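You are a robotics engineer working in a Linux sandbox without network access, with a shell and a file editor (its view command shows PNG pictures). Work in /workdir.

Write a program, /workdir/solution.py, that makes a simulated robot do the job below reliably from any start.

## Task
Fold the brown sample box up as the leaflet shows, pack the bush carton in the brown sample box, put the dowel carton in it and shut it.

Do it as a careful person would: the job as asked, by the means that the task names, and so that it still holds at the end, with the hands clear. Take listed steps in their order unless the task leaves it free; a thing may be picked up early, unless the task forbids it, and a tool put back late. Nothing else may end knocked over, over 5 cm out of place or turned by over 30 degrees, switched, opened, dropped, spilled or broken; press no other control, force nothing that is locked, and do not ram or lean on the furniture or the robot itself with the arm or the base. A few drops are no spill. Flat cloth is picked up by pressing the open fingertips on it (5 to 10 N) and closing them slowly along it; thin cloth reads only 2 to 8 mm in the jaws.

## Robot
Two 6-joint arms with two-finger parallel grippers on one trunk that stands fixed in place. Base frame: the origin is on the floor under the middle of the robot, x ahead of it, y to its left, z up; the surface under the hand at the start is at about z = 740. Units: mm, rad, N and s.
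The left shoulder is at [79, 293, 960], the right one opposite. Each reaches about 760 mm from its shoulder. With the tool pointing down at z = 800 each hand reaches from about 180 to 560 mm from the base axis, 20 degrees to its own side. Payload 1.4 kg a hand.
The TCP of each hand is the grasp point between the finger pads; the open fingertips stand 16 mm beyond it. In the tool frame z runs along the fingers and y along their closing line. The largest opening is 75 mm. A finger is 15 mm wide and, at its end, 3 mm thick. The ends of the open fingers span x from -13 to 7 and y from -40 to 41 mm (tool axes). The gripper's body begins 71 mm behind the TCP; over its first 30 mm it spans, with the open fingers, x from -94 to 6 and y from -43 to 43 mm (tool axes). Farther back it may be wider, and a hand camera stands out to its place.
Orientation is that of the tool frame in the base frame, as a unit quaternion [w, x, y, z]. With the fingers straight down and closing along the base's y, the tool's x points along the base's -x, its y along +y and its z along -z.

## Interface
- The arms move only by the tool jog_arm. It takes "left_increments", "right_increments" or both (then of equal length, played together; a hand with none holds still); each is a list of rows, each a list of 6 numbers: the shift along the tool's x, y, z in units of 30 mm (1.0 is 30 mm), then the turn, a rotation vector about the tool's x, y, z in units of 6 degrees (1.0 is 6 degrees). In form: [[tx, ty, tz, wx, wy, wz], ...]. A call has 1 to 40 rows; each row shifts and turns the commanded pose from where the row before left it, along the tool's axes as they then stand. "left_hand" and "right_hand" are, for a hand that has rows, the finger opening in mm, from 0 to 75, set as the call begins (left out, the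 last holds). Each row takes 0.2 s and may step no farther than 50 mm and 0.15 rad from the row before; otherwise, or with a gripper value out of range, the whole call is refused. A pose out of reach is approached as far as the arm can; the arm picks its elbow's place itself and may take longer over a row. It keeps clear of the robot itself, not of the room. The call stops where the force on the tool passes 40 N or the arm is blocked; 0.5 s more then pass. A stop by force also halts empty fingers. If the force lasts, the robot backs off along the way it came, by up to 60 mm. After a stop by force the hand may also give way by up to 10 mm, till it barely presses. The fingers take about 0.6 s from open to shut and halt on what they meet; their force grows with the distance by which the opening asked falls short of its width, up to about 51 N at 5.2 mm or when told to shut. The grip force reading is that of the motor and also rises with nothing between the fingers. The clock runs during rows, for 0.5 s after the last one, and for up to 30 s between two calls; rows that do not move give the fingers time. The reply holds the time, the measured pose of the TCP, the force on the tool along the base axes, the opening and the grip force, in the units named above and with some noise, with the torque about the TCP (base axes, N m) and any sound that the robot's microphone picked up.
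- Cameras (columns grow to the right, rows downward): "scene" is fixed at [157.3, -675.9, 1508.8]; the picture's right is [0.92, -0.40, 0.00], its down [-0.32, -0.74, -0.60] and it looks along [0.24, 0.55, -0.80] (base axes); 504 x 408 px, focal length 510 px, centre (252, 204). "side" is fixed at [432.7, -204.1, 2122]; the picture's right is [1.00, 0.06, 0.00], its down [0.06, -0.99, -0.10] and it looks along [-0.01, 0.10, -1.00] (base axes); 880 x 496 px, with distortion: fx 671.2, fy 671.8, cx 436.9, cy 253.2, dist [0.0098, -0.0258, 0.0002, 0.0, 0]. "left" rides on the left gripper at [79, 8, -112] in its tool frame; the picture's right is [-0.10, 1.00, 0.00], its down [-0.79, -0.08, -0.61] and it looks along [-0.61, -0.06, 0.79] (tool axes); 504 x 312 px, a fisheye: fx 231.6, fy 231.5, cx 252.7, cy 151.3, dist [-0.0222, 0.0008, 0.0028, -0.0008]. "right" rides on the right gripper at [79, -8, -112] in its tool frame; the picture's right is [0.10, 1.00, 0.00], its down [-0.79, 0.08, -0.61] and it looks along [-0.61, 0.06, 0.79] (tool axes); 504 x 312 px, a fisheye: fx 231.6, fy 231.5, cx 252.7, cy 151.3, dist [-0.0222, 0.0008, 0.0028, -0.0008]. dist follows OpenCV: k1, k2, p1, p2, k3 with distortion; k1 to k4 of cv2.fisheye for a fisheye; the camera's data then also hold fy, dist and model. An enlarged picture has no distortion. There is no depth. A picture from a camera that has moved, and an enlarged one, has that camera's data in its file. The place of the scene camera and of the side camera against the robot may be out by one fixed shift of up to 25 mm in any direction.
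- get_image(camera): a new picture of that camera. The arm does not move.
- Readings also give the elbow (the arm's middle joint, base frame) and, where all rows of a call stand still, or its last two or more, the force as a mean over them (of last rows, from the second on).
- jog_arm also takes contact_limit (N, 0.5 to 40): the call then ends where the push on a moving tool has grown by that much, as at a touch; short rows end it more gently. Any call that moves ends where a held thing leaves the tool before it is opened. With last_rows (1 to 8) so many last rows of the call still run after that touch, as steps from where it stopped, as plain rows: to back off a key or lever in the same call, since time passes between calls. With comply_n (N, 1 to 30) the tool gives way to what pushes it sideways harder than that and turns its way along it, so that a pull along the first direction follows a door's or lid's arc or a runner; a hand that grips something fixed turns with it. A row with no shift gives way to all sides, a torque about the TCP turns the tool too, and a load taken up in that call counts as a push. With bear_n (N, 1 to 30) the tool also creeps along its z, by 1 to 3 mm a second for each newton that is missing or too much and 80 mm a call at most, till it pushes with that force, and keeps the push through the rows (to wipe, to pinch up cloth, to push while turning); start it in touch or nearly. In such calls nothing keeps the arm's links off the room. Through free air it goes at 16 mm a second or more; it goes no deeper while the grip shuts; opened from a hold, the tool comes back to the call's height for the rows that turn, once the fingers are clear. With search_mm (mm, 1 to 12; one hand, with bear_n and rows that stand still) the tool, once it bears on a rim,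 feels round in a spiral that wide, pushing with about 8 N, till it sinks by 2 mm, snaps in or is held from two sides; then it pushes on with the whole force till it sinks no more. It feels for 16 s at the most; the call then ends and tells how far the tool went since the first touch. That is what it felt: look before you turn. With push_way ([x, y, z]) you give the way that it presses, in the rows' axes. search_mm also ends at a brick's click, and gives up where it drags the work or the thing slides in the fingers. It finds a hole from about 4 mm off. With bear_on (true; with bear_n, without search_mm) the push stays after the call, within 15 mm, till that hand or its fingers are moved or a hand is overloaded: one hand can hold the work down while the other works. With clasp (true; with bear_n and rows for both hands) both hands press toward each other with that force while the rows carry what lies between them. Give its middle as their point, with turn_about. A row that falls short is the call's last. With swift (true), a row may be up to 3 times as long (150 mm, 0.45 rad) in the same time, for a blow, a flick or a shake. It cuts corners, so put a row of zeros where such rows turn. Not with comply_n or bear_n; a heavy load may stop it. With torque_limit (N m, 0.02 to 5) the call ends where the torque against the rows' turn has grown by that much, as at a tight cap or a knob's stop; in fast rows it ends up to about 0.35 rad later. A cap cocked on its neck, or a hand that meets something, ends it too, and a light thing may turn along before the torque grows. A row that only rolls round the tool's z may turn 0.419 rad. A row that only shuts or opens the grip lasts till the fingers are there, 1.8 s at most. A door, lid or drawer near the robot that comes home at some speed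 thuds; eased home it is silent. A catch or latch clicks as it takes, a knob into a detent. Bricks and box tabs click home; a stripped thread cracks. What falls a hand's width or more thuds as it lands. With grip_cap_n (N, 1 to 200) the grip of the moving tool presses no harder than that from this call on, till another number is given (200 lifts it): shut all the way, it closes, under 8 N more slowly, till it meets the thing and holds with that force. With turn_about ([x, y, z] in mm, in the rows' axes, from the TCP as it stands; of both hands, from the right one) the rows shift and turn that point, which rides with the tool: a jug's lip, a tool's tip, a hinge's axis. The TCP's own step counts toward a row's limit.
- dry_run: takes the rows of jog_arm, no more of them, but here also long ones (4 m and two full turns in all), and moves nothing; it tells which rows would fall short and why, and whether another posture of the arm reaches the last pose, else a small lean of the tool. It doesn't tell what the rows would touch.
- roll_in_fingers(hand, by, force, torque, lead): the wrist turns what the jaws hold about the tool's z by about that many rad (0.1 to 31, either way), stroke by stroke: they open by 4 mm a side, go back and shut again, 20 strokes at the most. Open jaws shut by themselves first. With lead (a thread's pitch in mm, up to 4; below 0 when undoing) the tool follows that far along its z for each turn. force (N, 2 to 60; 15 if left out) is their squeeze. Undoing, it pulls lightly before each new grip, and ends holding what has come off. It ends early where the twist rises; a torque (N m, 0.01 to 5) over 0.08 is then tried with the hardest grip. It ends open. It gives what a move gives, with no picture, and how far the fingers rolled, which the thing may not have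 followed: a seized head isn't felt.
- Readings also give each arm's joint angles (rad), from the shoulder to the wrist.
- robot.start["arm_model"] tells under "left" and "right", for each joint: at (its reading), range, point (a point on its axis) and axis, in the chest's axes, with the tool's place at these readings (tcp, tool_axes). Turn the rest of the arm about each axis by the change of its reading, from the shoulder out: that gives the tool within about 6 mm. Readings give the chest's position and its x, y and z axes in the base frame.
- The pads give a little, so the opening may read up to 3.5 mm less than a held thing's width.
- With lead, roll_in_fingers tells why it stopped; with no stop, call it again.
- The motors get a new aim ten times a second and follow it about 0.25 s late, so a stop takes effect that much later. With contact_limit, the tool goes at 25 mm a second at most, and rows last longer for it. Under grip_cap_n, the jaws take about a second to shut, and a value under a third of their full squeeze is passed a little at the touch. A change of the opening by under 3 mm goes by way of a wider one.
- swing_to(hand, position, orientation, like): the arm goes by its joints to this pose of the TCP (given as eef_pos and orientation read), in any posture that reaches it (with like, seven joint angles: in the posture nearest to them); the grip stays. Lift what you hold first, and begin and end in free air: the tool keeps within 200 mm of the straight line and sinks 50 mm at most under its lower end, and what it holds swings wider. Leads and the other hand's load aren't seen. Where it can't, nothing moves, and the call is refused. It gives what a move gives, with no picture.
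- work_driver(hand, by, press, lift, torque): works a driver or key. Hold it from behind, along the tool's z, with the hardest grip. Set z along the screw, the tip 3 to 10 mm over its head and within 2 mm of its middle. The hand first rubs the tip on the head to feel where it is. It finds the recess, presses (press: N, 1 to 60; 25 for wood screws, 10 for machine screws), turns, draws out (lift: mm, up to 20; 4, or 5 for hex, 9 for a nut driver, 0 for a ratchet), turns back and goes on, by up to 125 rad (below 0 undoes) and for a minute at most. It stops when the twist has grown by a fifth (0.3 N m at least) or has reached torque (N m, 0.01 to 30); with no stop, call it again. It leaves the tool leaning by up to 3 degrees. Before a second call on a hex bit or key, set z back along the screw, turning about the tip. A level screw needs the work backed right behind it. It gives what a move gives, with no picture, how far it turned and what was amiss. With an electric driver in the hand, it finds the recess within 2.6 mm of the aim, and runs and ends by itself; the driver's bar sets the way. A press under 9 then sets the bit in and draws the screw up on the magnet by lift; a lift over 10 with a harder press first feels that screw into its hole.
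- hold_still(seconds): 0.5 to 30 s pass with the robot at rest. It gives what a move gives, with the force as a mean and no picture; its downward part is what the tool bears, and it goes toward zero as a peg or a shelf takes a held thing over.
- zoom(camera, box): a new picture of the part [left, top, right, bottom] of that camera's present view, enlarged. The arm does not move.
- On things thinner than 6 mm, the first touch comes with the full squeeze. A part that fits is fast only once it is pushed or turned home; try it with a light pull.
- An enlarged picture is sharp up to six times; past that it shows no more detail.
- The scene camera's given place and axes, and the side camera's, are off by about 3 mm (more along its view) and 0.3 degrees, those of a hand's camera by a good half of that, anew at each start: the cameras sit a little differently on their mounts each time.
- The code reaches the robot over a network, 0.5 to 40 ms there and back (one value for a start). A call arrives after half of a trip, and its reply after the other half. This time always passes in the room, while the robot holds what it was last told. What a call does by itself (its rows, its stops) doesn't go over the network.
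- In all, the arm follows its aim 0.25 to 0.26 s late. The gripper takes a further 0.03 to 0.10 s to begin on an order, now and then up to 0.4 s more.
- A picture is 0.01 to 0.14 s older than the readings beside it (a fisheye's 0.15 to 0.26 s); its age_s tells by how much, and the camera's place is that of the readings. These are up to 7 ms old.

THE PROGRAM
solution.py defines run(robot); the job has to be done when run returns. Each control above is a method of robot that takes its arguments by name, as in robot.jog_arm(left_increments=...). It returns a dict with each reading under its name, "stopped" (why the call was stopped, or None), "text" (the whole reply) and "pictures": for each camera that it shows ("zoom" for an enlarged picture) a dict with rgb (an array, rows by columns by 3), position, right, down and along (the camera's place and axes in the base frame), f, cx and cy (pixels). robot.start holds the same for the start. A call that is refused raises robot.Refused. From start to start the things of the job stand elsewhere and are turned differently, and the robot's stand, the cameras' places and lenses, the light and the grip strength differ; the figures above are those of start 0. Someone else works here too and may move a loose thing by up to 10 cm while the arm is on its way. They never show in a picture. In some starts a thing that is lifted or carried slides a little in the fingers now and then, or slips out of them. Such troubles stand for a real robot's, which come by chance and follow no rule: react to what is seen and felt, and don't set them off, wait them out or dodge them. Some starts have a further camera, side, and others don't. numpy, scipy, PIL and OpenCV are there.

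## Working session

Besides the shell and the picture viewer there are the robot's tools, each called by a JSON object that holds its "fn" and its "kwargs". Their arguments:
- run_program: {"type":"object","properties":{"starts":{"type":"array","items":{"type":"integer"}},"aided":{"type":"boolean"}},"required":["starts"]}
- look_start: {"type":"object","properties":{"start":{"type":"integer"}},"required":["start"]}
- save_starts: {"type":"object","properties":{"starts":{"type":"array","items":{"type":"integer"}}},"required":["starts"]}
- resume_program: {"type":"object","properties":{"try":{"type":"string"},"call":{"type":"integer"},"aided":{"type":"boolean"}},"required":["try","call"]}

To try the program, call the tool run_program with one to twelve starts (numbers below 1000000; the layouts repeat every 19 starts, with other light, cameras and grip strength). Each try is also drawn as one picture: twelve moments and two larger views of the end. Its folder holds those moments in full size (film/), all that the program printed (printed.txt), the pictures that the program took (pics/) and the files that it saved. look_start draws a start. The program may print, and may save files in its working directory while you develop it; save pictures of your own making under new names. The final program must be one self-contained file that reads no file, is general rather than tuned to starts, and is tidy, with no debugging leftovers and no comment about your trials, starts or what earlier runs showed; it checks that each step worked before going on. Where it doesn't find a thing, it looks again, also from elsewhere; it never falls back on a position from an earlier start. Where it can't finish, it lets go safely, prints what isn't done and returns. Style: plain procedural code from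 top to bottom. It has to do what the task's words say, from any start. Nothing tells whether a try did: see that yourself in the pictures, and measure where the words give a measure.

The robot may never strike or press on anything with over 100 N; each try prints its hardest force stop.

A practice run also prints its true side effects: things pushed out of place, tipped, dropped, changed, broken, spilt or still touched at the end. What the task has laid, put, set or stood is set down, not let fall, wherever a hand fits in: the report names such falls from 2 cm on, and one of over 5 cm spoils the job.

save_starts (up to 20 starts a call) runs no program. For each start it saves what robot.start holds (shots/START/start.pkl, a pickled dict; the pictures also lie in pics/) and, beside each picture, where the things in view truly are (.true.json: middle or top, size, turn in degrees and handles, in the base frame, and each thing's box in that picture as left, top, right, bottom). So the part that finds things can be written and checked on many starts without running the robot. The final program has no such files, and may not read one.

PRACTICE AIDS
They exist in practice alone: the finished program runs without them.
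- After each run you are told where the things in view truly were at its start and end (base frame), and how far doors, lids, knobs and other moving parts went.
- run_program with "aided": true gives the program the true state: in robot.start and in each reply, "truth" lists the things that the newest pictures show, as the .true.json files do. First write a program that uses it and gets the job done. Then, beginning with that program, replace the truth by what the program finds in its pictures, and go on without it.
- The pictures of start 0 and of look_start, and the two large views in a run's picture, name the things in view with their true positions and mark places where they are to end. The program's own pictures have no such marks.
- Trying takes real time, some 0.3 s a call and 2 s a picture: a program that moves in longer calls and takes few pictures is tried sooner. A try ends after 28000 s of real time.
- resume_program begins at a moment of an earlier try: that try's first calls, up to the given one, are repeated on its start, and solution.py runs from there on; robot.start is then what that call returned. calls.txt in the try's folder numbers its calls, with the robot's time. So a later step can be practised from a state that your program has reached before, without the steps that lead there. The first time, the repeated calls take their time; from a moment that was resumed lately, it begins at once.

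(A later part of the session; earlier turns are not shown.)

{"fn": "run_program", "kwargs": {"starts": [138,139,140,141,144,145,146,188,161,153]}}

```text
start 138: the program ran to its end; ended at 1309 s after 744 calls; force stops 0; side effects: none; picture: runs/100_start138/film.png
truly, at the start (base frame, mm): brown sample box middle [363.0, -188.0, 741.0], turned 159.0 degrees; bush carton middle [588.0, 42.0, 748.0], turned -2.0 degrees; brown sample box inside top [362.0, -189.0, 743.0], turned 159.0 degrees; dowel carton middle [428.0, -23.0, 751.0], turned -98.0 degrees; brown sample box back wall middle [326.0, -285.0, 741.0], turned to -0.0 degrees (shut 90.0, open 0.0); brown sample box right side middle [251.0, -146.0, 741.0], turned to -0.0 degrees (shut 90.0, open 0.0); brown sample box right back ear middle [215.0, -242.0, 741.0], turned to 0.0 degrees (shut 90.0, open 0.0); brown sample box left side middle [474.0, -230.0, 741.0], turned to 0.0 degrees (shut 90.0, open 0.0); brown sample box front wall middle [399.0, -90.0, 741.0], turned to -0.0 degrees (shut 90.0, open 0.0); brown sample box left back ear middle [438.0, -326.0, 741.0], turned to 0.0 degrees (shut 90.0, open 0.0); brown sample box lid middle [291.0, -378.0, 741.0], turned to 0.0 degrees (shut 90.0, open 0.0); brown sample box right front ear middle [287.0, -50.0, 741.0], turned to -0.0 degrees (shut 90.0, open 0.0); brown sample box wall top middle [410.0, -61.0, 741.0], turned to -0.0 degrees (shut 90.0, open 0.0); brown sample box right lid wing middle [189.0, -343.0, 741.0], turned to 0.0 degrees (shut 90.0, open 0.0); brown sample box left front ear middle [510.0, -134.0, 741.0], turned to -0.0 degrees (shut 90.0, open 0.0); brown sample box inner wall middle [421.0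, -33.0, 741.0], turned to -0.0 degrees (shut 90.0, open 0.0)
truly, at the end (base frame, mm): brown sample box middle [376.0, -14.0, 741.0], turned 177.0 degrees; bush carton middle [410.0, -13.0, 751.0], turned -93.0 degrees; brown sample box inside top [376.0, -15.0, 743.0], turned 177.0 degrees; dowel carton middle [340.0, -7.0, 751.0], turned -93.0 degrees; brown sample box right front ear middle [318.0, 63.0, 769.0], turned to 89.6 degrees (shut 90.0, open 0.0); brown sample box wall top middle [380.0, 60.0, 797.0], turned to 79.7 degrees (shut 90.0, open 0.0); brown sample box front wall middle [381.0, 63.0, 769.0], turned to 89.6 degrees (shut 90.0, open 0.0); brown sample box inner wall middle [380.0, 56.0, 771.0], turned to 99.4 degrees (shut 90.0, open 0.0); brown sample box lid flap middle [380.0, 52.0, 767.0], turned to 87.5 degrees (shut 90.0, open 0.0); brown sample box left front ear middle [443.0, 56.0, 769.0], turned to 89.6 degrees (shut 90.0, open 0.0); brown sample box right back ear middle [310.0, -84.0, 769.0], turned to 89.6 degrees (shut 90.0, open 0.0); brown sample box right side middle [285.0, -9.0, 769.0], turned to 89.5 degrees (shut 90.0, open 0.0); brown sample box right lid wing middle [289.0, -12.0, 772.0], turned to 88.5 degrees (shut 90.0, open 0.0); brown sample box back wall middle [372.0, -90.0, 769.0], turned to 90.0 degrees (shut 90.0, open 0.0); brown sample box lid middle [376.0, -19.0, 793.0], turned to 92.7 degrees (shut 90.0, open 0.0); brown sample box left back ear middle [435.0, -90.0, 769.0], turned to 89.6 degrees (shut 90.0, open 0.0)
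truly, parts that move: brown sample box back wall turns from 90 (shut) to 0 (open) degrees: -0 at the start, -1.4 to 90.5 on the way, 90 at the end; brown sample box right side turns from 90 (shut) to 0 (open) degrees: -0 at the start, -0 to 142.3 on the way, 89.5 at the end; brown sample box right back ear turns from 90 (shut) to 0 (open) degrees: 0 at the start, -13 to 152.1 on the way, 89.6 at the end; brown sample box left side turns from 90 (shut) to 0 (open) degrees: 0 at the start, 0 to 142.5 on the way, 89.5 at the end; brown sample box front wall turns from 90 (shut) to 0 (open) degrees: -0 at the start, -0.5 to 90.6 on the way, 89.6 at the end; brown sample box left back ear turns from 90 (shut) to 0 (open) degrees: 0 at the start, -13.3 to 154.4 on the way, 89.6 at the end; brown sample box lid turns from 90 (shut) to 0 (open) degrees: 0 at the start, -2.3 to 92.7 on the way, 92.7 at the end; brown sample box right front ear turns from 90 (shut) to 0 (open) degrees: -0 at the start, -12.8 to 137.8 on the way, 89.6 at the end
The box is folded, packed and shut.

start 139: the program ran to its end; ended at 1495 s after 846 calls; force stops 2, the hardest at 40 N; side effects: none; picture: runs/100_start139/film.png
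truly, at the start (base frame, mm): brown sample box middle [452.0, -60.0, 741.0], turned 153.0 degrees; bush carton middle [542.0, 210.0, 748.0], turned 35.0 degrees; brown sample box inside top [452.0, -61.0, 743.0], turned 153.0 degrees; dowel carton middle [517.0, 302.0, 748.0], turned -172.0 degrees; brown sample box lid flap middle [315.0, -324.0, 741.0], turned to 0.0 degrees (shut 90.0, open 0.0); brown sample box lid middle [359.0, -240.0, 741.0], turned to 0.0 degrees (shut 90.0, open 0.0); brown sample box left lid wing middle [453.0, -293.0, 741.0], turned to 0.0 degrees (shut 90.0, open 0.0); brown sample box right lid wing middle [261.0, -193.0, 741.0], turned to 0.0 degrees (shut 90.0, open 0.0); brown sample box back wall middle [404.0, -152.0, 741.0], turned to -0.0 degrees (shut 90.0, open 0.0); brown sample box left back ear middle [511.0, -205.0, 741.0], turned to 0.0 degrees (shut 90.0, open 0.0); brown sample box right back ear middle [299.0, -96.0, 741.0], turned to 0.0 degrees (shut 90.0, open 0.0)
truly, at the end (base frame, mm): brown sample box middle [380.0, -18.0, 741.0], turned 177.0 degrees; bush carton middle [415.0, -16.0, 751.0], turned -93.0 degrees; brown sample box inside top [380.0, -20.0, 743.0], turned 177.0 degrees; dowel carton middle [346.0, -12.0, 751.0], turned 87.0 degrees; brown sample box right front ear middle [321.0, 58.0, 769.0], turned to 89.6 degrees (shut 90.0, open 0.0); brown sample box wall top middle [384.0, 55.0, 797.0], turned to 82.1 degrees (shut 90.0, open 0.0); brown sample box front wall middle [384.0, 58.0, 769.0], turned to 89.5 degrees (shut 90.0, open 0.0); brown sample box inner wall middle [383.0, 51.0, 770.0], turned to 97.1 degrees (shut 90.0, open 0.0); brown sample box lid flap middle [383.0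, 47.0, 767.0], turned to 86.4 degrees (shut 90.0, open 0.0); brown sample box left front ear middle [446.0, 52.0, 769.0], turned to 89.6 degrees (shut 90.0, open 0.0); brown sample box right back ear middle [315.0, -89.0, 769.0], turned to 89.6 degrees (shut 90.0, open 0.0); brown sample box back wall middle [377.0, -95.0, 769.0], turned to 89.0 degrees (shut 90.0, open 0.0); brown sample box right side middle [289.0, -14.0, 769.0], turned to 89.6 degrees (shut 90.0, open 0.0); brown sample box right lid wing middle [295.0, -18.0, 772.0], turned to 94.1 degrees (shut 90.0, open 0.0); brown sample box lid middle [380.0, -24.0, 793.0], turned to 93.6 degrees (shut 90.0, open 0.0); brown sample box left back ear middle [439.0, -94.0, 769.0], turned to 89.6 degrees (shut 90.0, open 0.0)
truly, parts that move: brown sample box lid flap turns from 90 (shut) to 0 (open) degrees: 0 at the start, 0 to 105.8 on the way, 86.4 at the end; brown sample box lid turns from 90 (shut) to 0 (open) degrees: 0 at the start, -3.1 to 93.6 on the way, 93.6 at the end; brown sample box left lid wing turns from 90 (shut) to 0 (open) degrees: 0 at the start, 0 to 148.9 on the way, 88.1 at the end; brown sample box right lid wing turns from 90 (shut) to 0 (open) degrees: 0 at the start, 0 to 159.3 on the way, 94.1 at the end; brown sample box back wall turns from 90 (shut) to 0 (open) degrees: -0 at the start, -1.6 to 90.5 on the way, 89 at the end; brown sample box left back ear turns from 90 (shut) to 0 (open) degrees: 0 at the start, -11.8 to 153.5 on the way, 89.6 at the end; brown sample box right back ear turns from 90 (shut) to 0 (open) degrees: 0 at the start, -7.1 to 151.1 on the way, 89.6 at the end; brown sample box right front ear turns from 90 (shut) to 0 (open) degrees: -0 at the start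, -6.9 to 138.6 on the way, 89.6 at the end
move_carton: stopped in row 6 (left hand): the force on the tool passed its limit at 40 N (the readings are from after the stop); the commanded pose is now the measured one
move_carton: the left hand cannot reach its goal
move_carton: the left hand cannot reach its goal
lift: stopped in row 2 (right hand): the force on the tool passed its limit at 40 N (the readings are from after the stop); the commanded pose is now the measured one
The box is folded, packed and shut.

start 140: the program ran to its end; ended at 1295 s after 709 calls; force stops 0; side effects: none; picture: runs/100_start140/film.png
truly, at the start (base frame, mm): brown sample box middle [374.0, -312.0, 741.0], turned -167.0 degrees; bush carton middle [687.0, 46.0, 748.0], turned 159.0 degrees; brown sample box inside top [375.0, -314.0, 743.0], turned -167.0 degrees; dowel carton middle [431.0, 225.0, 748.0], turned 137.0 degrees; brown sample box right side middle [258.0, -339.0, 741.0], turned to -0.0 degrees (shut 90.0, open 0.0); brown sample box right front ear middle [235.0, -239.0, 741.0], turned to -0.0 degrees (shut 90.0, open 0.0); brown sample box front wall middle [351.0, -211.0, 741.0], turned to -0.0 degrees (shut 90.0, open 0.0); brown sample box wall top middle [344.0, -181.0, 741.0], turned to -0.0 degrees (shut 90.0, open 0.0); brown sample box inner wall middle [337.0, -151.0, 741.0], turned to -0.0 degrees (shut 90.0, open 0.0); brown sample box right back ear middle [282.0, -439.0, 741.0], turned to 0.0 degrees (shut 90.0, open 0.0); brown sample box back wall middle [398.0, -414.0, 741.0], turned to -0.0 degrees (shut 90.0, open 0.0); brown sample box left side middle [490.0, -286.0, 741.0], turned to -0.0 degrees (shut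 90.0, open 0.0); brown sample box left front ear middle [467.0, -186.0, 741.0], turned to -0.0 degrees (shut 90.0, open 0.0); brown sample box left back ear middle [513.0, -385.0, 741.0], turned to 0.0 degrees (shut 90.0, open 0.0); brown sample box right lid wing middle [316.0, -538.0, 741.0], turned to 0.0 degrees (shut 90.0, open 0.0); brown sample box lid middle [420.0, -510.0, 741.0], turned to 0.0 degrees (shut 90.0, open 0.0)
truly, at the end (base frame, mm): brown sample box middle [376.0, -7.0, 741.0], turned 177.0 degrees; bush carton middle [409.0, -6.0, 751.0], turned 87.0 degrees; brown sample box inside top [376.0, -9.0, 743.0], turned 177.0 degrees; dowel carton middle [340.0, -1.0, 751.0], turned 87.0 degrees; brown sample box right front ear middle [318.0, 69.0, 769.0], turned to 89.6 degrees (shut 90.0, open 0.0); brown sample box wall top middle [380.0, 66.0, 797.0], turned to 78.9 degrees (shut 90.0, open 0.0); brown sample box front wall middle [381.0, 69.0, 769.0], turned to 89.6 degrees (shut 90.0, open 0.0); brown sample box inner wall middle [380.0, 62.0, 771.0], turned to 100.2 degrees (shut 90.0, open 0.0); brown sample box lid flap middle [380.0, 59.0, 767.0], turned to 87.4 degrees (shut 90.0, open 0.0); brown sample box left front ear middle [443.0, 63.0, 769.0], turned to 89.6 degrees (shut 90.0, open 0.0); brown sample box right side middle [285.0, -2.0, 769.0], turned to 89.5 degrees (shut 90.0, open 0.0); brown sample box right lid wing middle [290.0, -6.0, 772.0], turned to 91.0 degrees (shut 90.0, open 0.0); brown sample box right back ear middle [310.0, -77.0, 769.0], turned to 89.6 degrees (shut 90.0, open 0.0); brown sample box back wall middle [372.0, -84.0, 769.0], turned to 89.7 degrees (shut 90.0, open 0.0); brown sample box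 lid middle [376.0, -13.0, 793.0], turned to 92.8 degrees (shut 90.0, open 0.0); brown sample box left back ear middle [435.0, -84.0, 769.0], turned to 89.6 degrees (shut 90.0, open 0.0)
truly, parts that move: brown sample box right side turns from 90 (shut) to 0 (open) degrees: -0 at the start, -0 to 141.3 on the way, 89.5 at the end; brown sample box right front ear turns from 90 (shut) to 0 (open) degrees: -0 at the start, -10.7 to 137.5 on the way, 89.6 at the end; brown sample box front wall turns from 90 (shut) to 0 (open) degrees: -0 at the start, -0.8 to 90.7 on the way, 89.6 at the end; brown sample box wall top turns from 90 (shut) to 0 (open) degrees: -0 at the start, -0.6 to 81.2 on the way, 78.9 at the end; brown sample box inner wall turns from 90 (shut) to 0 (open) degrees: -0 at the start, -0 to 123.7 on the way, 100.2 at the end; brown sample box right back ear turns from 90 (shut) to 0 (open) degrees: 0 at the start, -10.9 to 151.3 on the way, 89.6 at the end; brown sample box back wall turns from 90 (shut) to 0 (open) degrees: -0 at the start, -1.4 to 90.5 on the way, 89.7 at the end; brown sample box left side turns from 90 (shut) to 0 (open) degrees: -0 at the start, -0 to 143.2 on the way, 89.5 at the end
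The box is folded, packed and shut.

start 141: the program ran to its end; ended at 1282 s after 717 calls; force stops 0; side effects: none; picture: runs/100_start141/film.png
truly, at the start (base frame, mm): brown sample box middle [356.0, -63.0, 741.0], turned -163.0 degrees; bush carton middle [461.0, 337.0, 748.0], turned 80.0 degrees; brown sample box inside top [356.0, -65.0, 743.0], turned -163.0 degrees; dowel carton middle [468.0, 195.0, 748.0], turned -1.0 degrees; brown sample box right side middle [242.0, -98.0, 741.0], turned to -0.0 degrees (shut 90.0, open 0.0); brown sample box back wall middle [386.0, -163.0, 741.0], turned to -0.0 degrees (shut 90.0, open 0.0); brown sample box right back ear middle [271.0, -196.0, 741.0], turned to 0.0 degrees (shut 90.0, open 0.0); brown sample box front wall middle [326.0, 36.0, 741.0], turned to -0.0 degrees (shut 90.0, open 0.0); brown sample box right front ear middle [212.0, 1.0, 741.0], turned to -0.0 degrees (shut 90.0, open 0.0); brown sample box wall top middle [317.0, 66.0, 741.0], turned to -0.0 degrees (shut 90.0, open 0.0); brown sample box left side middle [470.0, -29.0, 741.0], turned to -0.0 degrees (shut 90.0, open 0.0); brown sample box inner wall middle [308.0, 95.0, 741.0], turned to -0.0 degrees (shut 90.0, open 0.0); brown sample box lid middle [414.0, -258.0, 741.0], turned to 0.0 degrees (shut 90.0, open 0.0); brown sample box left back ear middle [499.0, -128.0, 741.0], turned to 0.0 degrees (shut 90.0, open 0.0); brown sample box right lid wing middle [311.0, -292.0, 741.0], turned to 0.0 degrees (shut 90.0, open 0.0); brown sample box left front ear middle [440.0, 69.0, 741.0], turned to -0.0 degrees (shut 90.0, open 0.0)
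truly, at the end (base frame, mm): brown sample box middle [377.0, -11.0, 741.0], turned 177.0 degrees; bush carton middle [410.0, -9.0, 751.0], turned -94.0 degrees; brown sample box inside top [377.0, -12.0, 743.0], turned 177.0 degrees; dowel carton middle [341.0, -5.0, 751.0], turned -93.0 degrees; brown sample box right front ear middle [319.0, 66.0, 769.0], turned to 89.6 degrees (shut 90.0, open 0.0); brown sample box wall top middle [381.0, 63.0, 797.0], turned to 77.5 degrees (shut 90.0, open 0.0); brown sample box front wall middle [381.0, 66.0, 769.0], turned to 89.6 degrees (shut 90.0, open 0.0); brown sample box inner wall middle [381.0, 59.0, 771.0], turned to 101.5 degrees (shut 90.0, open 0.0); brown sample box lid flap middle [380.0, 55.0, 769.0], turned to 86.4 degrees (shut 90.0, open 0.0); brown sample box left front ear middle [443.0, 59.0, 769.0], turned to 89.6 degrees (shut 90.0, open 0.0); brown sample box right back ear middle [311.0, -81.0, 769.0], turned to 89.5 degrees (shut 90.0, open 0.0); brown sample box right side middle [285.0, -6.0, 769.0], turned to 89.5 degrees (shut 90.0, open 0.0); brown sample box right lid wing middle [290.0, -10.0, 773.0], turned to 91.1 degrees (shut 90.0, open 0.0); brown sample box back wall middle [373.0, -88.0, 769.0], turned to 88.1 degrees (shut 90.0, open 0.0); brown sample box lid middle [377.0, -17.0, 794.0], turned to 93.5 degrees (shut 90.0, open 0.0); brown sample box left back ear middle [435.0, -87.0, 769.0], turned to 89.7 degrees (shut 90.0, open 0.0)
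truly, parts that move: brown sample box right side turns from 90 (shut) to 0 (open) degrees: -0 at the start, -0 to 140.8 on the way, 89.5 at the end; brown sample box back wall turns from 90 (shut) to 0 (open) degrees: -0 at the start, -1.4 to 90.5 on the way, 88.1 at the end; brown sample box right back ear turns from 90 (shut) to 0 (open) degrees: 0 at the start, -9.7 to 150 on the way, 89.5 at the end; brown sample box front wall turns from 90 (shut) to 0 (open) degrees: -0 at the start, -0.9 to 90.7 on the way, 89.6 at the end; brown sample box right front ear turns from 90 (shut) to 0 (open) degrees: -0 at the start, -9.5 to 137.6 on the way, 89.6 at the end; brown sample box wall top turns from 90 (shut) to 0 (open) degrees: -0 at the start, -0.8 to 79.4 on the way, 77.5 at the end; brown sample box left side turns from 90 (shut) to 0 (open) degrees: -0 at the start, -0 to 142.6 on the way, 89.6 at the end; brown sample box inner wall turns from 90 (shut) to 0 (open) degrees: -0 at the start, -0.1 to 124.2 on the way, 101.5 at the end
The box is folded, packed and shut.

start 144: the program ran to its end; ended at 1321 s after 729 calls; force stops 0; side effects: none; picture: runs/100_start144/film.png
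truly, at the start (base frame, mm): brown sample box middle [403.0, -283.0, 741.0], turned -168.0 degrees; bush carton middle [516.0, 273.0, 748.0], turned 172.0 degrees; brown sample box inside top [403.0, -284.0, 743.0], turned -168.0 degrees; dowel carton middle [452.0, 110.0, 748.0], turned 70.0 degrees; brown sample box right front ear middle [266.0, -207.0, 741.0], turned to -0.0 degrees (shut 90.0, open 0.0); brown sample box front wall middle [382.0, -181.0, 741.0], turned to -0.0 degrees (shut 90.0, open 0.0); brown sample box right side middle [286.0, -307.0, 741.0], turned to -0.0 degrees (shut 90.0, open 0.0); brown sample box wall top middle [375.0, -150.0, 741.0], turned to -0.0 degrees (shut 90.0, open 0.0); brown sample box inner wall middle [369.0, -121.0, 741.0], turned to -0.0 degrees (shut 90.0, open 0.0); brown sample box right back ear middle [308.0, -408.0, 741.0], turned to 0.0 degrees (shut 90.0, open 0.0); brown sample box back wall middle [424.0, -385.0, 741.0], turned to -0.0 degrees (shut 90.0, open 0.0); brown sample box left front ear middle [499.0, -158.0, 741.0], turned to -0.0 degrees (shut 90.0, open 0.0); brown sample box left side middle [520.0, -258.0, 741.0], turned to -0.0 degrees (shut 90.0, open 0.0); brown sample box left back ear middle [541.0, -359.0, 741.0], turned to 0.0 degrees (shut 90.0, open 0.0); brown sample box right lid wing middle [340.0, -507.0, 741.0], turned to 0.0 degrees (shut 90.0, open 0.0); brown sample box lid middle [445.0, -482.0, 741.0], turned to 0.0 degrees (shut 90.0, open 0.0)
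truly, at the end (base frame, mm): brown sample box middle [377.0, -13.0, 741.0], turned 176.0 degrees; bush carton middle [410.0, -14.0, 751.0], turned 86.0 degrees; brown sample box inside top [377.0, -14.0, 743.0], turned 176.0 degrees; dowel carton middle [342.0, -7.0, 751.0], turned -94.0 degrees; brown sample box wall top middle [381.0, 61.0, 797.0], turned to 78.1 degrees (shut 90.0, open 0.0); brown sample box front wall middle [381.0, 64.0, 769.0], turned to 89.6 degrees (shut 90.0, open 0.0); brown sample box inner wall middle [381.0, 57.0, 771.0], turned to 101.0 degrees (shut 90.0, open 0.0); brown sample box lid flap middle [381.0, 53.0, 767.0], turned to 86.9 degrees (shut 90.0, open 0.0); brown sample box left front ear middle [443.0, 57.0, 769.0], turned to 89.6 degrees (shut 90.0, open 0.0); brown sample box right back ear middle [310.0, -82.0, 769.0], turned to 89.6 degrees (shut 90.0, open 0.0); brown sample box back wall middle [372.0, -89.0, 769.0], turned to 89.5 degrees (shut 90.0, open 0.0); brown sample box right side middle [285.0, -7.0, 769.0], turned to 89.6 degrees (shut 90.0, open 0.0); brown sample box right lid wing middle [290.0, -10.0, 772.0], turned to 90.0 degrees (shut 90.0, open 0.0); brown sample box lid middle [376.0, -18.0, 793.0], turned to 93.2 degrees (shut 90.0, open 0.0); brown sample box left back ear middle [434.0, -90.0, 769.0], turned to 89.8 degrees (shut 90.0, open 0.0); brown sample box left lid wing middle [464.0, -21.0, 772.0], turned to 88.1 degrees (shut 90.0, open 0.0)
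truly, parts that move: brown sample box right front ear turns from 90 (shut) to 0 (open) degrees: -0 at the start, -6.7 to 138.2 on the way, 89.6 at the end; brown sample box front wall turns from 90 (shut) to 0 (open) degrees: -0 at the start, -1.1 to 92.6 on the way, 89.6 at the end; brown sample box right side turns from 90 (shut) to 0 (open) degrees: -0 at the start, -0 to 139.4 on the way, 89.6 at the end; brown sample box wall top turns from 90 (shut) to 0 (open) degrees: -0 at the start, -0.6 to 80.6 on the way, 78.1 at the end; brown sample box inner wall turns from 90 (shut) to 0 (open) degrees: -0 at the start, -0.1 to 123 on the way, 101 at the end; brown sample box right back ear turns from 90 (shut) to 0 (open) degrees: 0 at the start, -6.8 to 151.1 on the way, 89.6 at the end; brown sample box back wall turns from 90 (shut) to 0 (open) degrees: -0 at the start, -1.4 to 90.5 on the way, 89.5 at the end; brown sample box left front ear turns from 90 (shut) to 0 (open) degrees: -0 at the start, -12.4 to 138.3 on the way, 89.6 at the end
The box is folded, packed and shut.

start 145: the program ran to its end; ended at 1346 s after 763 calls; force stops 0; side effects: none; picture: runs/100_start145/film.png
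truly, at the start (base frame, mm): brown sample box middle [443.0, -142.0, 741.0], turned -163.0 degrees; bush carton middle [572.0, 167.0, 748.0], turned 171.0 degrees; brown sample box inside top [444.0, -144.0, 743.0], turned -163.0 degrees; dowel carton middle [322.0, 197.0, 748.0], turned -34.0 degrees; brown sample box right front ear middle [300.0, -79.0, 741.0], turned to -0.0 degrees (shut 90.0, open 0.0); brown sample box right side middle [329.0, -177.0, 741.0], turned to -0.0 degrees (shut 90.0, open 0.0); brown sample box front wall middle [413.0, -42.0, 741.0], turned to -0.0 degrees (shut 90.0, open 0.0); brown sample box wall top middle [404.0, -13.0, 741.0], turned to -0.0 degrees (shut 90.0, open 0.0); brown sample box inner wall middle [395.0, 16.0, 741.0], turned to -0.0 degrees (shut 90.0, open 0.0); brown sample box right back ear middle [359.0, -275.0, 741.0], turned to 0.0 degrees (shut 90.0, open 0.0); brown sample box back wall middle [474.0, -242.0, 741.0], turned to -0.0 degrees (shut 90.0, open 0.0); brown sample box left front ear middle [527.0, -9.0, 741.0], turned to -0.0 degrees (shut 90.0, open 0.0); brown sample box left side middle [557.0, -107.0, 741.0], turned to -0.0 degrees (shut 90.0, open 0.0); brown sample box right lid wing middle [400.0, -371.0, 741.0], turned to 0.0 degrees (shut 90.0, open 0.0); brown sample box left back ear middle [587.0, -205.0, 741.0], turned to 0.0 degrees (shut 90.0, open 0.0); brown sample box lid middle [503.0, -336.0, 741.0], turned to 0.0 degrees (shut 90.0, open 0.0)
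truly, at the end (base frame, mm): brown sample box middle [379.0, -11.0, 741.0], turned 177.0 degrees; bush carton middle [411.0, -14.0, 751.0], turned 87.0 degrees; brown sample box inside top [379.0, -13.0, 743.0], turned 177.0 degrees; dowel carton middle [342.0, -4.0, 751.0], turned -94.0 degrees; brown sample box right front ear middle [321.0, 66.0, 769.0], turned to 89.6 degrees (shut 90.0, open 0.0); brown sample box wall top middle [383.0, 62.0, 797.0], turned to 80.7 degrees (shut 90.0, open 0.0); brown sample box front wall middle [383.0, 65.0, 769.0], turned to 89.6 degrees (shut 90.0, open 0.0); brown sample box inner wall middle [383.0, 58.0, 770.0], turned to 98.4 degrees (shut 90.0, open 0.0); brown sample box lid flap middle [383.0, 55.0, 767.0], turned to 87.5 degrees (shut 90.0, open 0.0); brown sample box left front ear middle [445.0, 58.0, 769.0], turned to 89.6 degrees (shut 90.0, open 0.0); brown sample box right side middle [287.0, -6.0, 769.0], turned to 89.5 degrees (shut 90.0, open 0.0); brown sample box right lid wing middle [292.0, -9.0, 772.0], turned to 90.2 degrees (shut 90.0, open 0.0); brown sample box right back ear middle [312.0, -81.0, 769.0], turned to 89.6 degrees (shut 90.0, open 0.0); brown sample box back wall middle [374.0, -88.0, 769.0], turned to 90.0 degrees (shut 90.0, open 0.0); brown sample box lid middle [378.0, -16.0, 793.0], turned to 92.7 degrees (shut 90.0, open 0.0); brown sample box left back ear middle [437.0, -88.0, 769.0], turned to 89.6 degrees (shut 90.0, open 0.0)
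truly, parts that move: brown sample box right front ear turns from 90 (shut) to 0 (open) degrees: -0 at the start, -7.3 to 138 on the way, 89.6 at the end; brown sample box right side turns from 90 (shut) to 0 (open) degrees: -0 at the start, -0 to 139.7 on the way, 89.5 at the end; brown sample box front wall turns from 90 (shut) to 0 (open) degrees: -0 at the start, -0.3 to 90.7 on the way, 89.6 at the end; brown sample box wall top turns from 90 (shut) to 0 (open) degrees: -0 at the start, -0.3 to 82.5 on the way, 80.7 at the end; brown sample box inner wall turns from 90 (shut) to 0 (open) degrees: -0 at the start, -0 to 123.7 on the way, 98.4 at the end; brown sample box right back ear turns from 90 (shut) to 0 (open) degrees: 0 at the start, -7.5 to 149.5 on the way, 89.6 at the end; brown sample box back wall turns from 90 (shut) to 0 (open) degrees: -0 at the start, -1.4 to 90.5 on the way, 90 at the end; brown sample box left front ear turns from 90 (shut) to 0 (open) degrees: -0 at the start, -12.4 to 138.5 on the way, 89.6 at the end
move_carton: the left hand cannot reach its goal
move_carton: the left hand cannot reach its goal
move_carton: the bush carton is out of reach
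The box is folded, packed and shut.

start 146: the program ran to its end; ended at 1244 s after 693 calls; force stops 0; side effects: none; picture: runs/100_start146/film.png
truly, at the start (base frame, mm): brown sample box middle [360.0, -174.0, 741.0], turned 163.0 degrees; bush carton middle [451.0, 91.0, 748.0], turned 111.0 degrees; brown sample box inside top [360.0, -176.0, 743.0], turned 163.0 degrees; dowel carton middle [587.0, 146.0, 748.0], turned -130.0 degrees; brown sample box back wall middle [330.0, -274.0, 741.0], turned to -0.0 degrees (shut 90.0, open 0.0); brown sample box right back ear middle [216.0, -237.0, 741.0], turned to 0.0 degrees (shut 90.0, open 0.0); brown sample box right side middle [247.0, -139.0, 741.0], turned to -0.0 degrees (shut 90.0, open 0.0); brown sample box lid middle [300.0, -368.0, 741.0], turned to -0.0 degrees (shut 90.0, open 0.0); brown sample box left back ear middle [444.0, -307.0, 741.0], turned to 0.0 degrees (shut 90.0, open 0.0); brown sample box left side middle [474.0, -209.0, 741.0], turned to -0.0 degrees (shut 90.0, open 0.0); brown sample box front wall middle [391.0, -75.0, 741.0], turned to -0.0 degrees (shut 90.0, open 0.0); brown sample box right lid wing middle [196.0, -340.0, 741.0], turned to 0.0 degrees (shut 90.0, open 0.0); brown sample box right front ear middle [277.0, -41.0, 741.0], turned to -0.0 degrees (shut 90.0, open 0.0); brown sample box wall top middle [400.0, -45.0, 741.0], turned to -0.0 degrees (shut 90.0, open 0.0); brown sample box left lid wing middle [402.0, -404.0, 741.0], turned to 0.0 degrees (shut 90.0, open 0.0); brown sample box left front ear middle [504.0, -111.0, 741.0], turned to -0.0 degrees (shut 90.0, open 0.0)
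truly, at the end (base frame, mm): brown sample box middle [378.0, -13.0, 741.0], turned 177.0 degrees; bush carton middle [413.0, -12.0, 751.0], turned 87.0 degrees; brown sample box inside top [378.0, -14.0, 743.0], turned 177.0 degrees; dowel carton middle [344.0, -7.0, 751.0], turned 86.0 degrees; brown sample box right front ear middle [320.0, 64.0, 769.0], turned to 89.6 degrees (shut 90.0, open 0.0); brown sample box wall top middle [382.0, 61.0, 797.0], turned to 77.7 degrees (shut 90.0, open 0.0); brown sample box front wall middle [382.0, 64.0, 769.0], turned to 89.6 degrees (shut 90.0, open 0.0); brown sample box inner wall middle [382.0, 57.0, 771.0], turned to 101.4 degrees (shut 90.0, open 0.0); brown sample box lid flap middle [381.0, 53.0, 767.0], turned to 87.1 degrees (shut 90.0, open 0.0); brown sample box left front ear middle [444.0, 57.0, 769.0], turned to 89.6 degrees (shut 90.0, open 0.0); brown sample box right back ear middle [312.0, -83.0, 769.0], turned to 89.6 degrees (shut 90.0, open 0.0); brown sample box back wall middle [374.0, -89.0, 769.0], turned to 89.6 degrees (shut 90.0, open 0.0); brown sample box right side middle [286.0, -8.0, 769.0], turned to 89.5 degrees (shut 90.0, open 0.0); brown sample box right lid wing middle [291.0, -11.0, 772.0], turned to 90.2 degrees (shut 90.0, open 0.0); brown sample box lid middle [378.0, -18.0, 793.0], turned to 93.0 degrees (shut 90.0, open 0.0); brown sample box left back ear middle [436.0, -89.0, 769.0], turned to 90.1 degrees (shut 90.0, open 0.0)
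truly, parts that move: brown sample box back wall turns from 90 (shut) to 0 (open) degrees: -0 at the start, -1.6 to 90.5 on the way, 89.6 at the end; brown sample box right back ear turns from 90 (shut) to 0 (open) degrees: 0 at the start, -9.6 to 151.6 on the way, 89.6 at the end; brown sample box right side turns from 90 (shut) to 0 (open) degrees: -0 at the start, -0 to 140.7 on the way, 89.5 at the end; brown sample box lid turns from 90 (shut) to 0 (open) degrees: -0 at the start, -2.9 to 93 on the way, 93 at the end; brown sample box left back ear turns from 90 (shut) to 0 (open) degrees: 0 at the start, -12 to 152 on the way, 90.1 at the end; brown sample box left side turns from 90 (shut) to 0 (open) degrees: -0 at the start, -0 to 141.9 on the way, 89.6 at the end; brown sample box front wall turns from 90 (shut) to 0 (open) degrees: -0 at the start, -0.8 to 91 on the way, 89.6 at the end; brown sample box right lid wing turns from 90 (shut) to 0 (open) degrees: 0 at the start, 0 to 152.5 on the way, 90.2 at the end
The box is folded, packed and shut.

start 188: the program ran to its end; ended at 2304 s after 1318 calls; force stops 6, the hardest at 44 N; side effects: none; picture: runs/100_start188/film.png
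truly, at the start (base frame, mm): brown sample box middle [346.0, -152.0, 741.0], turned -156.0 degrees; bush carton middle [570.0, 213.0, 748.0], turned -19.0 degrees; brown sample box inside top [346.0, -153.0, 743.0], turned -156.0 degrees; dowel carton middle [610.0, 92.0, 748.0], turned -178.0 degrees; brown sample box back wall middle [388.0, -247.0, 741.0], turned to -0.0 degrees (shut 90.0, open 0.0); brown sample box left side middle [455.0, -103.0, 741.0], turned to -0.0 degrees (shut 90.0, open 0.0); brown sample box front wall middle [303.0, -56.0, 741.0], turned to -0.0 degrees (shut 90.0, open 0.0); brown sample box right side middle [237.0, -200.0, 741.0], turned to -0.0 degrees (shut 90.0, open 0.0); brown sample box left back ear middle [496.0, -197.0, 741.0], turned to 0.0 degrees (shut 90.0, open 0.0); brown sample box right back ear middle [279.0, -294.0, 741.0], turned to 0.0 degrees (shut 90.0, open 0.0); brown sample box wall top middle [291.0, -28.0, 741.0], turned to -0.0 degrees (shut 90.0, open 0.0); brown sample box left front ear middle [413.0, -9.0, 741.0], turned to -0.0 degrees (shut 90.0, open 0.0); brown sample box right front ear middle [195.0, -106.0, 741.0], turned to -0.0 degrees (shut 90.0, open 0.0); brown sample box lid middle [428.0, -337.0, 741.0], turned to 0.0 degrees (shut 90.0, open 0.0); brown sample box inner wall middle [279.0, 0.0, 741.0], turned to -0.0 degrees (shut 90.0, open 0.0); brown sample box left lid wing middle [528.0, -297.0, 741.0], turned to 0.0 degrees (shut 90.0, open 0.0)
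truly, at the end (base frame, mm): brown sample box middle [274.0, 282.0, 741.0], turned -161.0 degrees; bush carton middle [308.0, 294.0, 751.0], turned -73.0 degrees; brown sample box inside top [274.0, 281.0, 743.0], turned -161.0 degrees; dowel carton middle [240.0, 272.0, 751.0], turned 108.0 degrees; brown sample box wall top middle [250.0, 352.0, 797.0], turned to 79.0 degrees (shut 90.0, open 0.0); brown sample box inner wall middle [251.0, 348.0, 771.0], turned to 100.1 degrees (shut 90.0, open 0.0); brown sample box front wall middle [249.0, 355.0, 769.0], turned to 89.6 degrees (shut 90.0, open 0.0); brown sample box left front ear middle [309.0, 372.0, 770.0], turned to 89.6 degrees (shut 90.0, open 0.0); brown sample box left side middle [361.0, 312.0, 769.0], turned to 88.7 degrees (shut 90.0, open 0.0); brown sample box right front ear middle [192.0, 332.0, 768.0], turned to 89.6 degrees (shut 90.0, open 0.0); brown sample box right side middle [188.0, 253.0, 769.0], turned to 91.3 degrees (shut 90.0, open 0.0); brown sample box left back ear middle [357.0, 233.0, 770.0], turned to 89.2 degrees (shut 90.0, open 0.0); brown sample box right back ear middle [240.0, 192.0, 768.0], turned to 87.6 degrees (shut 90.0, open 0.0); brown sample box left lid wing middle [407.0, 167.0, 828.0], turned to 84.2 degrees (shut 90.0, open 0.0); brown sample box back wall middle [307.0, 184.0, 747.0], turned to 12.4 degrees (shut 90.0, open 0.0); brown sample box lid middle [328.0, 123.0, 814.0], turned to 45.1 degrees (shut 90.0, open 0.0)
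truly, parts that move: brown sample box back wall turns from 90 (shut) to 0 (open) degrees: -0 at the start, -1.8 to 90.5 on the way, 12.4 at the end; brown sample box left side turns from 90 (shut) to 0 (open) degrees: -0 at the start, -0 to 140.9 on the way, 88.7 at the end; brown sample box front wall turns from 90 (shut) to 0 (open) degrees: -0 at the start, -1.7 to 92.1 on the way, 89.6 at the end; brown sample box right side turns from 90 (shut) to 0 (open) degrees: -0 at the start, -0 to 135.2 on the way, 91.3 at the end; brown sample box left back ear turns from 90 (shut) to 0 (open) degrees: 0 at the start, -9.9 to 151.9 on the way, 89.2 at the end; brown sample box right back ear turns from 90 (shut) to 0 (open) degrees: 0 at the start, -1.7 to 149 on the way, 87.6 at the end; brown sample box wall top turns from 90 (shut) to 0 (open) degrees: -0 at the start, -0.8 to 82.2 on the way, 79 at the end; brown sample box left front ear turns from 90 (shut) to 0 (open) degrees: -0 at the start, -9.7 to 136.4 on the way, 89.6 at the end
overlook: stopped in row 1 (right hand): the force on the tool passed its limit at 40 N (the readings are from after the stop); the commanded pose is now the measured one
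could not draw back: stopped in row 2 (right hand): the force on the tool passed its limit at 40 N (the readings are from after the stop); the commanded pose is now the measured one
could not draw back: stopped in row 5 (right hand): the force on the tool passed its limit at 40 N (the readings are from after the stop); the commanded pose is now the measured one
could not draw back: stopped in row 3 (right hand): the force on the tool passed its limit at 40 N (the readings are from after the stop); the commanded pose is now the measured one
lift: stopped in row 4 (right hand): the arm was blocked (hand on something outside); the commanded pose is now the measured one
lift: stopped in row 2 (right hand): the force on the tool passed its limit at 40 N (the readings are from after the stop); the commanded pose is now the measured one
tuck_lid: the lid has not swung over
tuck_lid: the lid has not swung over
tuck_lid: the lid has not swung over
carry: stopped in row 4 (right hand): the force on the tool passed its limit at 44 N (the readings are from after the stop); the commanded pose is now the measured one
carry: a row fell short
carry: a row fell short
carry: max() iterable argument is empty
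carry: max() iterable argument is empty
carry: a row fell short
could not draw back: a row fell short
could not draw back: a row fell short
carry: a row fell short
could not draw back: a row fell short
could not draw back: a row fell short
carry: a row fell short
could not draw back: a row fell short
could not draw back: a row fell short
carry: max() iterable argument is empty
carry: max() iterable argument is empty
carry: max() iterable argument is empty
carry: max() iterable argument is empty
carry: max() iterable argument is empty
carry: max() iterable argument is empty
carry: max() iterable argument is empty
carry: the left hand cannot reach its goal
overlook: the box is not to be seen
carry: the left hand cannot reach its goal
overlook: the box is not to be seen
carry: the left hand cannot reach its goal
overlook: the box is not to be seen
see_box: the box is not to be seen
see_box: the box is not to be seen
see_box: the box is not to be seen
Not done: shut the lid

start 161: the program ran to its end; ended at 1362 s after 756 calls; force stops 1, the hardest at 40 N; side effects: none; picture: runs/100_start161/film.png
truly, at the start (base frame, mm): brown sample box middle [319.0, -74.0, 741.0], turned 158.0 degrees; bush carton middle [435.0, 225.0, 748.0], turned -29.0 degrees; brown sample box inside top [318.0, -76.0, 743.0], turned 158.0 degrees; dowel carton middle [587.0, 306.0, 748.0], turned -99.0 degrees; brown sample box back wall middle [280.0, -171.0, 741.0], turned to -0.0 degrees (shut 90.0, open 0.0); brown sample box left side middle [429.0, -119.0, 741.0], turned to -0.0 degrees (shut 90.0, open 0.0); brown sample box left back ear middle [391.0, -214.0, 741.0], turned to 0.0 degrees (shut 90.0, open 0.0); brown sample box right side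 middle [209.0, -30.0, 741.0], turned to -0.0 degrees (shut 90.0, open 0.0); brown sample box front wall middle [358.0, 22.0, 741.0], turned to -0.0 degrees (shut 90.0, open 0.0); brown sample box right back ear middle [170.0, -125.0, 741.0], turned to 0.0 degrees (shut 90.0, open 0.0); brown sample box lid middle [242.0, -263.0, 741.0], turned to -0.0 degrees (shut 90.0, open 0.0); brown sample box wall top middle [370.0, 51.0, 741.0], turned to -0.0 degrees (shut 90.0, open 0.0); brown sample box left front ear middle [468.0, -24.0, 741.0], turned to -0.0 degrees (shut 90.0, open 0.0); brown sample box right front ear middle [247.0, 65.0, 741.0], turned to -0.0 degrees (shut 90.0, open 0.0); brown sample box left lid wing middle [341.0, -307.0, 741.0], turned to 0.0 degrees (shut 90.0, open 0.0); brown sample box inner wall middle [381.0, 79.0, 741.0], turned to -0.0 degrees (shut 90.0, open 0.0)
truly, at the end (base frame, mm): brown sample box middle [375.0, -12.0, 741.0], turned 178.0 degrees; bush carton middle [410.0, -12.0, 751.0], turned -93.0 degrees; brown sample box inside top [375.0, -13.0, 743.0], turned 178.0 degrees; dowel carton middle [340.0, -11.0, 751.0], turned 87.0 degrees; brown sample box right front ear middle [316.0, 64.0, 769.0], turned to 89.6 degrees (shut 90.0, open 0.0); brown sample box wall top middle [379.0, 62.0, 797.0], turned to 81.5 degrees (shut 90.0, open 0.0); brown sample box front wall middle [379.0, 65.0, 769.0], turned to 89.5 degrees (shut 90.0, open 0.0); brown sample box inner wall middle [378.0, 58.0, 770.0], turned to 97.7 degrees (shut 90.0, open 0.0); brown sample box lid flap middle [378.0, 54.0, 767.0], turned to 86.6 degrees (shut 90.0, open 0.0); brown sample box left front ear middle [441.0, 59.0, 769.0], turned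 to 89.6 degrees (shut 90.0, open 0.0); brown sample box right back ear middle [310.0, -82.0, 769.0], turned to 89.6 degrees (shut 90.0, open 0.0); brown sample box right side middle [284.0, -8.0, 769.0], turned to 89.6 degrees (shut 90.0, open 0.0); brown sample box right lid wing middle [288.0, -11.0, 772.0], turned to 89.3 degrees (shut 90.0, open 0.0); brown sample box back wall middle [372.0, -88.0, 769.0], turned to 89.2 degrees (shut 90.0, open 0.0); brown sample box lid middle [375.0, -17.0, 793.0], turned to 93.4 degrees (shut 90.0, open 0.0); brown sample box left back ear middle [435.0, -88.0, 769.0], turned to 89.6 degrees (shut 90.0, open 0.0)
truly, parts that move: brown sample box back wall turns from 90 (shut) to 0 (open) degrees: -0 at the start, -1.5 to 90.5 on the way, 89.2 at the end; brown sample box left side turns from 90 (shut) to 0 (open) degrees: -0 at the start, -0 to 142.6 on the way, 89.6 at the end; brown sample box left back ear turns from 90 (shut) to 0 (open) degrees: 0 at the start, -13.6 to 152.7 on the way, 89.6 at the end; brown sample box right side turns from 90 (shut) to 0 (open) degrees: -0 at the start, -0 to 139.7 on the way, 89.6 at the end; brown sample box front wall turns from 90 (shut) to 0 (open) degrees: -0 at the start, -1.1 to 91.4 on the way, 89.5 at the end; brown sample box right back ear turns from 90 (shut) to 0 (open) degrees: 0 at the start, -7.3 to 150.8 on the way, 89.6 at the end; brown sample box lid turns from 90 (shut) to 0 (open) degrees: -0 at the start, -3.2 to 93.4 on the way, 93.4 at the end; brown sample box wall top turns from 90 (shut) to 0 (open) degrees: -0 at the start, -1 to 82.4 on the way, 81.5 at the end
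lift: stopped in row 2 (left hand): the force on the tool passed its limit at 40 N (the readings are from after the stop); the commanded pose is now the measured one
The box is folded, packed and shut.

start 153: the program ran to its end; ended at 1299 s after 731 calls; force stops 0; side effects: none; picture: runs/100_start153/film.png
truly, at the start (base frame, mm): brown sample box middle [443.0, -338.0, 741.0], turned 164.0 degrees; bush carton middle [623.0, 146.0, 748.0], turned -106.0 degrees; brown sample box inside top [443.0, -340.0, 743.0], turned 164.0 degrees; dowel carton middle [435.0, 76.0, 748.0], turned -172.0 degrees; brown sample box right side middle [329.0, -305.0, 741.0], turned to -0.0 degrees (shut 90.0, open 0.0); brown sample box right front ear middle [357.0, -206.0, 741.0], turned to -0.0 degrees (shut 90.0, open 0.0); brown sample box right back ear middle [300.0, -403.0, 741.0], turned to 0.0 degrees (shut 90.0, open 0.0); brown sample box front wall middle [472.0, -238.0, 741.0], turned to -0.0 degrees (shut 90.0, open 0.0); brown sample box wall top middle [481.0, -208.0, 741.0], turned to -0.0 degrees (shut 90.0, open 0.0); brown sample box back wall middle [414.0, -438.0, 741.0], turned to -0.0 degrees (shut 90.0, open 0.0); brown sample box inner wall middle [489.0, -179.0, 741.0], turned to -0.0 degrees (shut 90.0, open 0.0); brown sample box right lid wing middle [282.0, -506.0, 741.0], turned to 0.0 degrees (shut 90.0, open 0.0); brown sample box left side middle [558.0, -371.0, 741.0], turned to -0.0 degrees (shut 90.0, open 0.0); brown sample box left front ear middle [586.0, -272.0, 741.0], turned to -0.0 degrees (shut 90.0, open 0.0); brown sample box lid middle [387.0, -533.0, 741.0], turned to 0.0 degrees (shut 90.0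, open 0.0); brown sample box left back ear middle [529.0, -470.0, 741.0], turned to 0.0 degrees (shut 90.0, open 0.0)
truly, at the end (base frame, mm): brown sample box middle [376.0, -11.0, 741.0], turned 177.0 degrees; bush carton middle [410.0, -11.0, 751.0], turned 87.0 degrees; brown sample box inside top [376.0, -13.0, 743.0], turned 177.0 degrees; dowel carton middle [340.0, -4.0, 751.0], turned 87.0 degrees; brown sample box right front ear middle [318.0, 66.0, 769.0], turned to 89.6 degrees (shut 90.0, open 0.0); brown sample box wall top middle [380.0, 62.0, 797.0], turned to 79.0 degrees (shut 90.0, open 0.0); brown sample box front wall middle [380.0, 66.0, 769.0], turned to 89.6 degrees (shut 90.0, open 0.0); brown sample box inner wall middle [380.0, 59.0, 771.0], turned to 100.1 degrees (shut 90.0, open 0.0); brown sample box lid flap middle [379.0, 55.0, 767.0], turned to 87.4 degrees (shut 90.0, open 0.0); brown sample box left front ear middle [442.0, 59.0, 769.0], turned to 89.6 degrees (shut 90.0, open 0.0); brown sample box right back ear middle [310.0, -81.0, 769.0], turned to 89.6 degrees (shut 90.0, open 0.0); brown sample box right side middle [284.0, -6.0, 769.0], turned to 89.5 degrees (shut 90.0, open 0.0); brown sample box right lid wing middle [289.0, -9.0, 772.0], turned to 91.0 degrees (shut 90.0, open 0.0); brown sample box back wall middle [372.0, -88.0, 769.0], turned to 89.7 degrees (shut 90.0, open 0.0); brown sample box lid middle [376.0, -16.0, 793.0], turned to 92.8 degrees (shut 90.0, open 0.0); brown sample box left back ear middle [434.0, -88.0, 769.0], turned to 89.7 degrees (shut 90.0, open 0.0)
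truly, parts that move: brown sample box right side turns from 90 (shut) to 0 (open) degrees: -0 at the start, -0 to 140.8 on the way, 89.5 at the end; brown sample box right front ear turns from 90 (shut) to 0 (open) degrees: -0 at the start, -9.6 to 136.5 on the way, 89.6 at the end; brown sample box right back ear turns from 90 (shut) to 0 (open) degrees: 0 at the start, -9.8 to 150.9 on the way, 89.6 at the end; brown sample box front wall turns from 90 (shut) to 0 (open) degrees: -0 at the start, -0.5 to 90.6 on the way, 89.6 at the end; brown sample box wall top turns from 90 (shut) to 0 (open) degrees: -0 at the start, -0.8 to 81.5 on the way, 79 at the end; brown sample box back wall turns from 90 (shut) to 0 (open) degrees: -0 at the start, -1.5 to 90.5 on the way, 89.7 at the end; brown sample box inner wall turns from 90 (shut) to 0 (open) degrees: -0 at the start, -0.1 to 123.3 on the way, 100.1 at the end; brown sample box right lid wing turns from 90 (shut) to 0 (open) degrees: 0 at the start, 0 to 154.1 on the way, 91 at the end
The box is folded, packed and shut.
```

```bash
cd /workdir; ls runs/100_start188/pics/*.png | wc -l; awk '$4=="get_image" && $2>1250{printf "%s:%d ", $1,$2}' runs/100_start188/calls.txt | cut -c1-900; echo; ls runs/100_start188/pics/*.png | xargs -n1 basename | sort -n | awk -F_ '$1>780' | tr '\n' ' ' | sed 's/.png//g; s/_left/l/g; s/_right/r/g' | cut -c1-600
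```

```text
201
733:1261 751:1286 771:1315 792:1346 802:1368 812:1384 815:1387 834:1417 854:1447 864:1463 867:1466 884:1489 902:1514 920:1540 930:1559 933:1564 943:1602 946:1604 952:1614 958:1621 961:1625 967:1635 973:1642 976:1647 982:1662 984:1663 989:1676 995:1690 997:1691 1002:1704 1008:1719 1010:1720 1015:1732 1023:1746 1025:1747 1028:1757 1030:1758 1039:1773 1041:1774 1049:1793 1051:1795 1056:1804 1058:1805 1063:1814 1065:1815 1075:1835 1078:1841 1080:1842 1083:1853 1094:1869 1104:1884 1109:1888 1114:1892 1119:1895 1124:1899 1127:1905 1129:1906 1132:1917 1138:1926 1143:1930 1148:1934 1158:1952 1160:1954 1163:1964 1165:1966 1168:1975 1170:1976 1173:1987 1175:1988 1187:2012 1189:2013 1192:2023 1194:2025 1197:2034 1199:2035 1202:2046 1204:2047 1216:2071 1218:2072 1221:2083 1223:2084 1226:2094 1228:2095 1231:2106 1233:2107 1238:2118 1240:2120 1243:2131 1245:2133 1248:2144 1250:2146 1253:2156 1255:2158

794r 812r 833r 854r 864r 875r 878r 897r 917r 928r 931r 948r 966r 985r 995r 998l 1008l 1011l 1017l 1024l 1027l 1033l 1039l 1042l 1048l 1050l 1055l 1061l 1063l 1069l 1075l 1077l 1082l 1090r 1092r 1095l 1097l 1106r 1108r 1117r 1119r 1124r 1126r 1131r 1133r 1143r 1146l 1148l 1151r 1162r 1172r 1177r 1183r 1188r 1193r 1196l 1198l 1201r 1207r 1212r 1217r 1227r 1229r 1232l 1234l 1237r 1239r 1242l 1244l 1257r 1259r 1262l 1264l 1267r 1269r 1272l 1274l 1286r 1288r 1291l 1293l 1296r 1298r 1302l 1304l 1309l 1311l 1314r 1316r 1319l 1321l 1324r 1326r 1329l 1331l 1336l 1338l 1341r 1343r 1346l 1348l 1352r 1354
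```

```bash
cd /workdir; ls; cmp solution.py dev/keep/solution_099.py && echo same; wc solution.py; ls runs | tail -30
```

```text
__pycache__
dev
pics
runs
shots
solution.py
start0
same
 1752 10370 78462 solution.py
096_start129
096_start131
096_start150
097_start123
097_start131
098_start112
098_start123
098_start131
099_start128
099_start130
099_start132
099_start133
099_start134
099_start135
099_start136
099_start137
099_start142
099_start143
099_start148
099_start169
100_start138
100_start139
100_start140
100_start141
100_start144
100_start145
100_start146
100_start153
100_start161
100_start188
```

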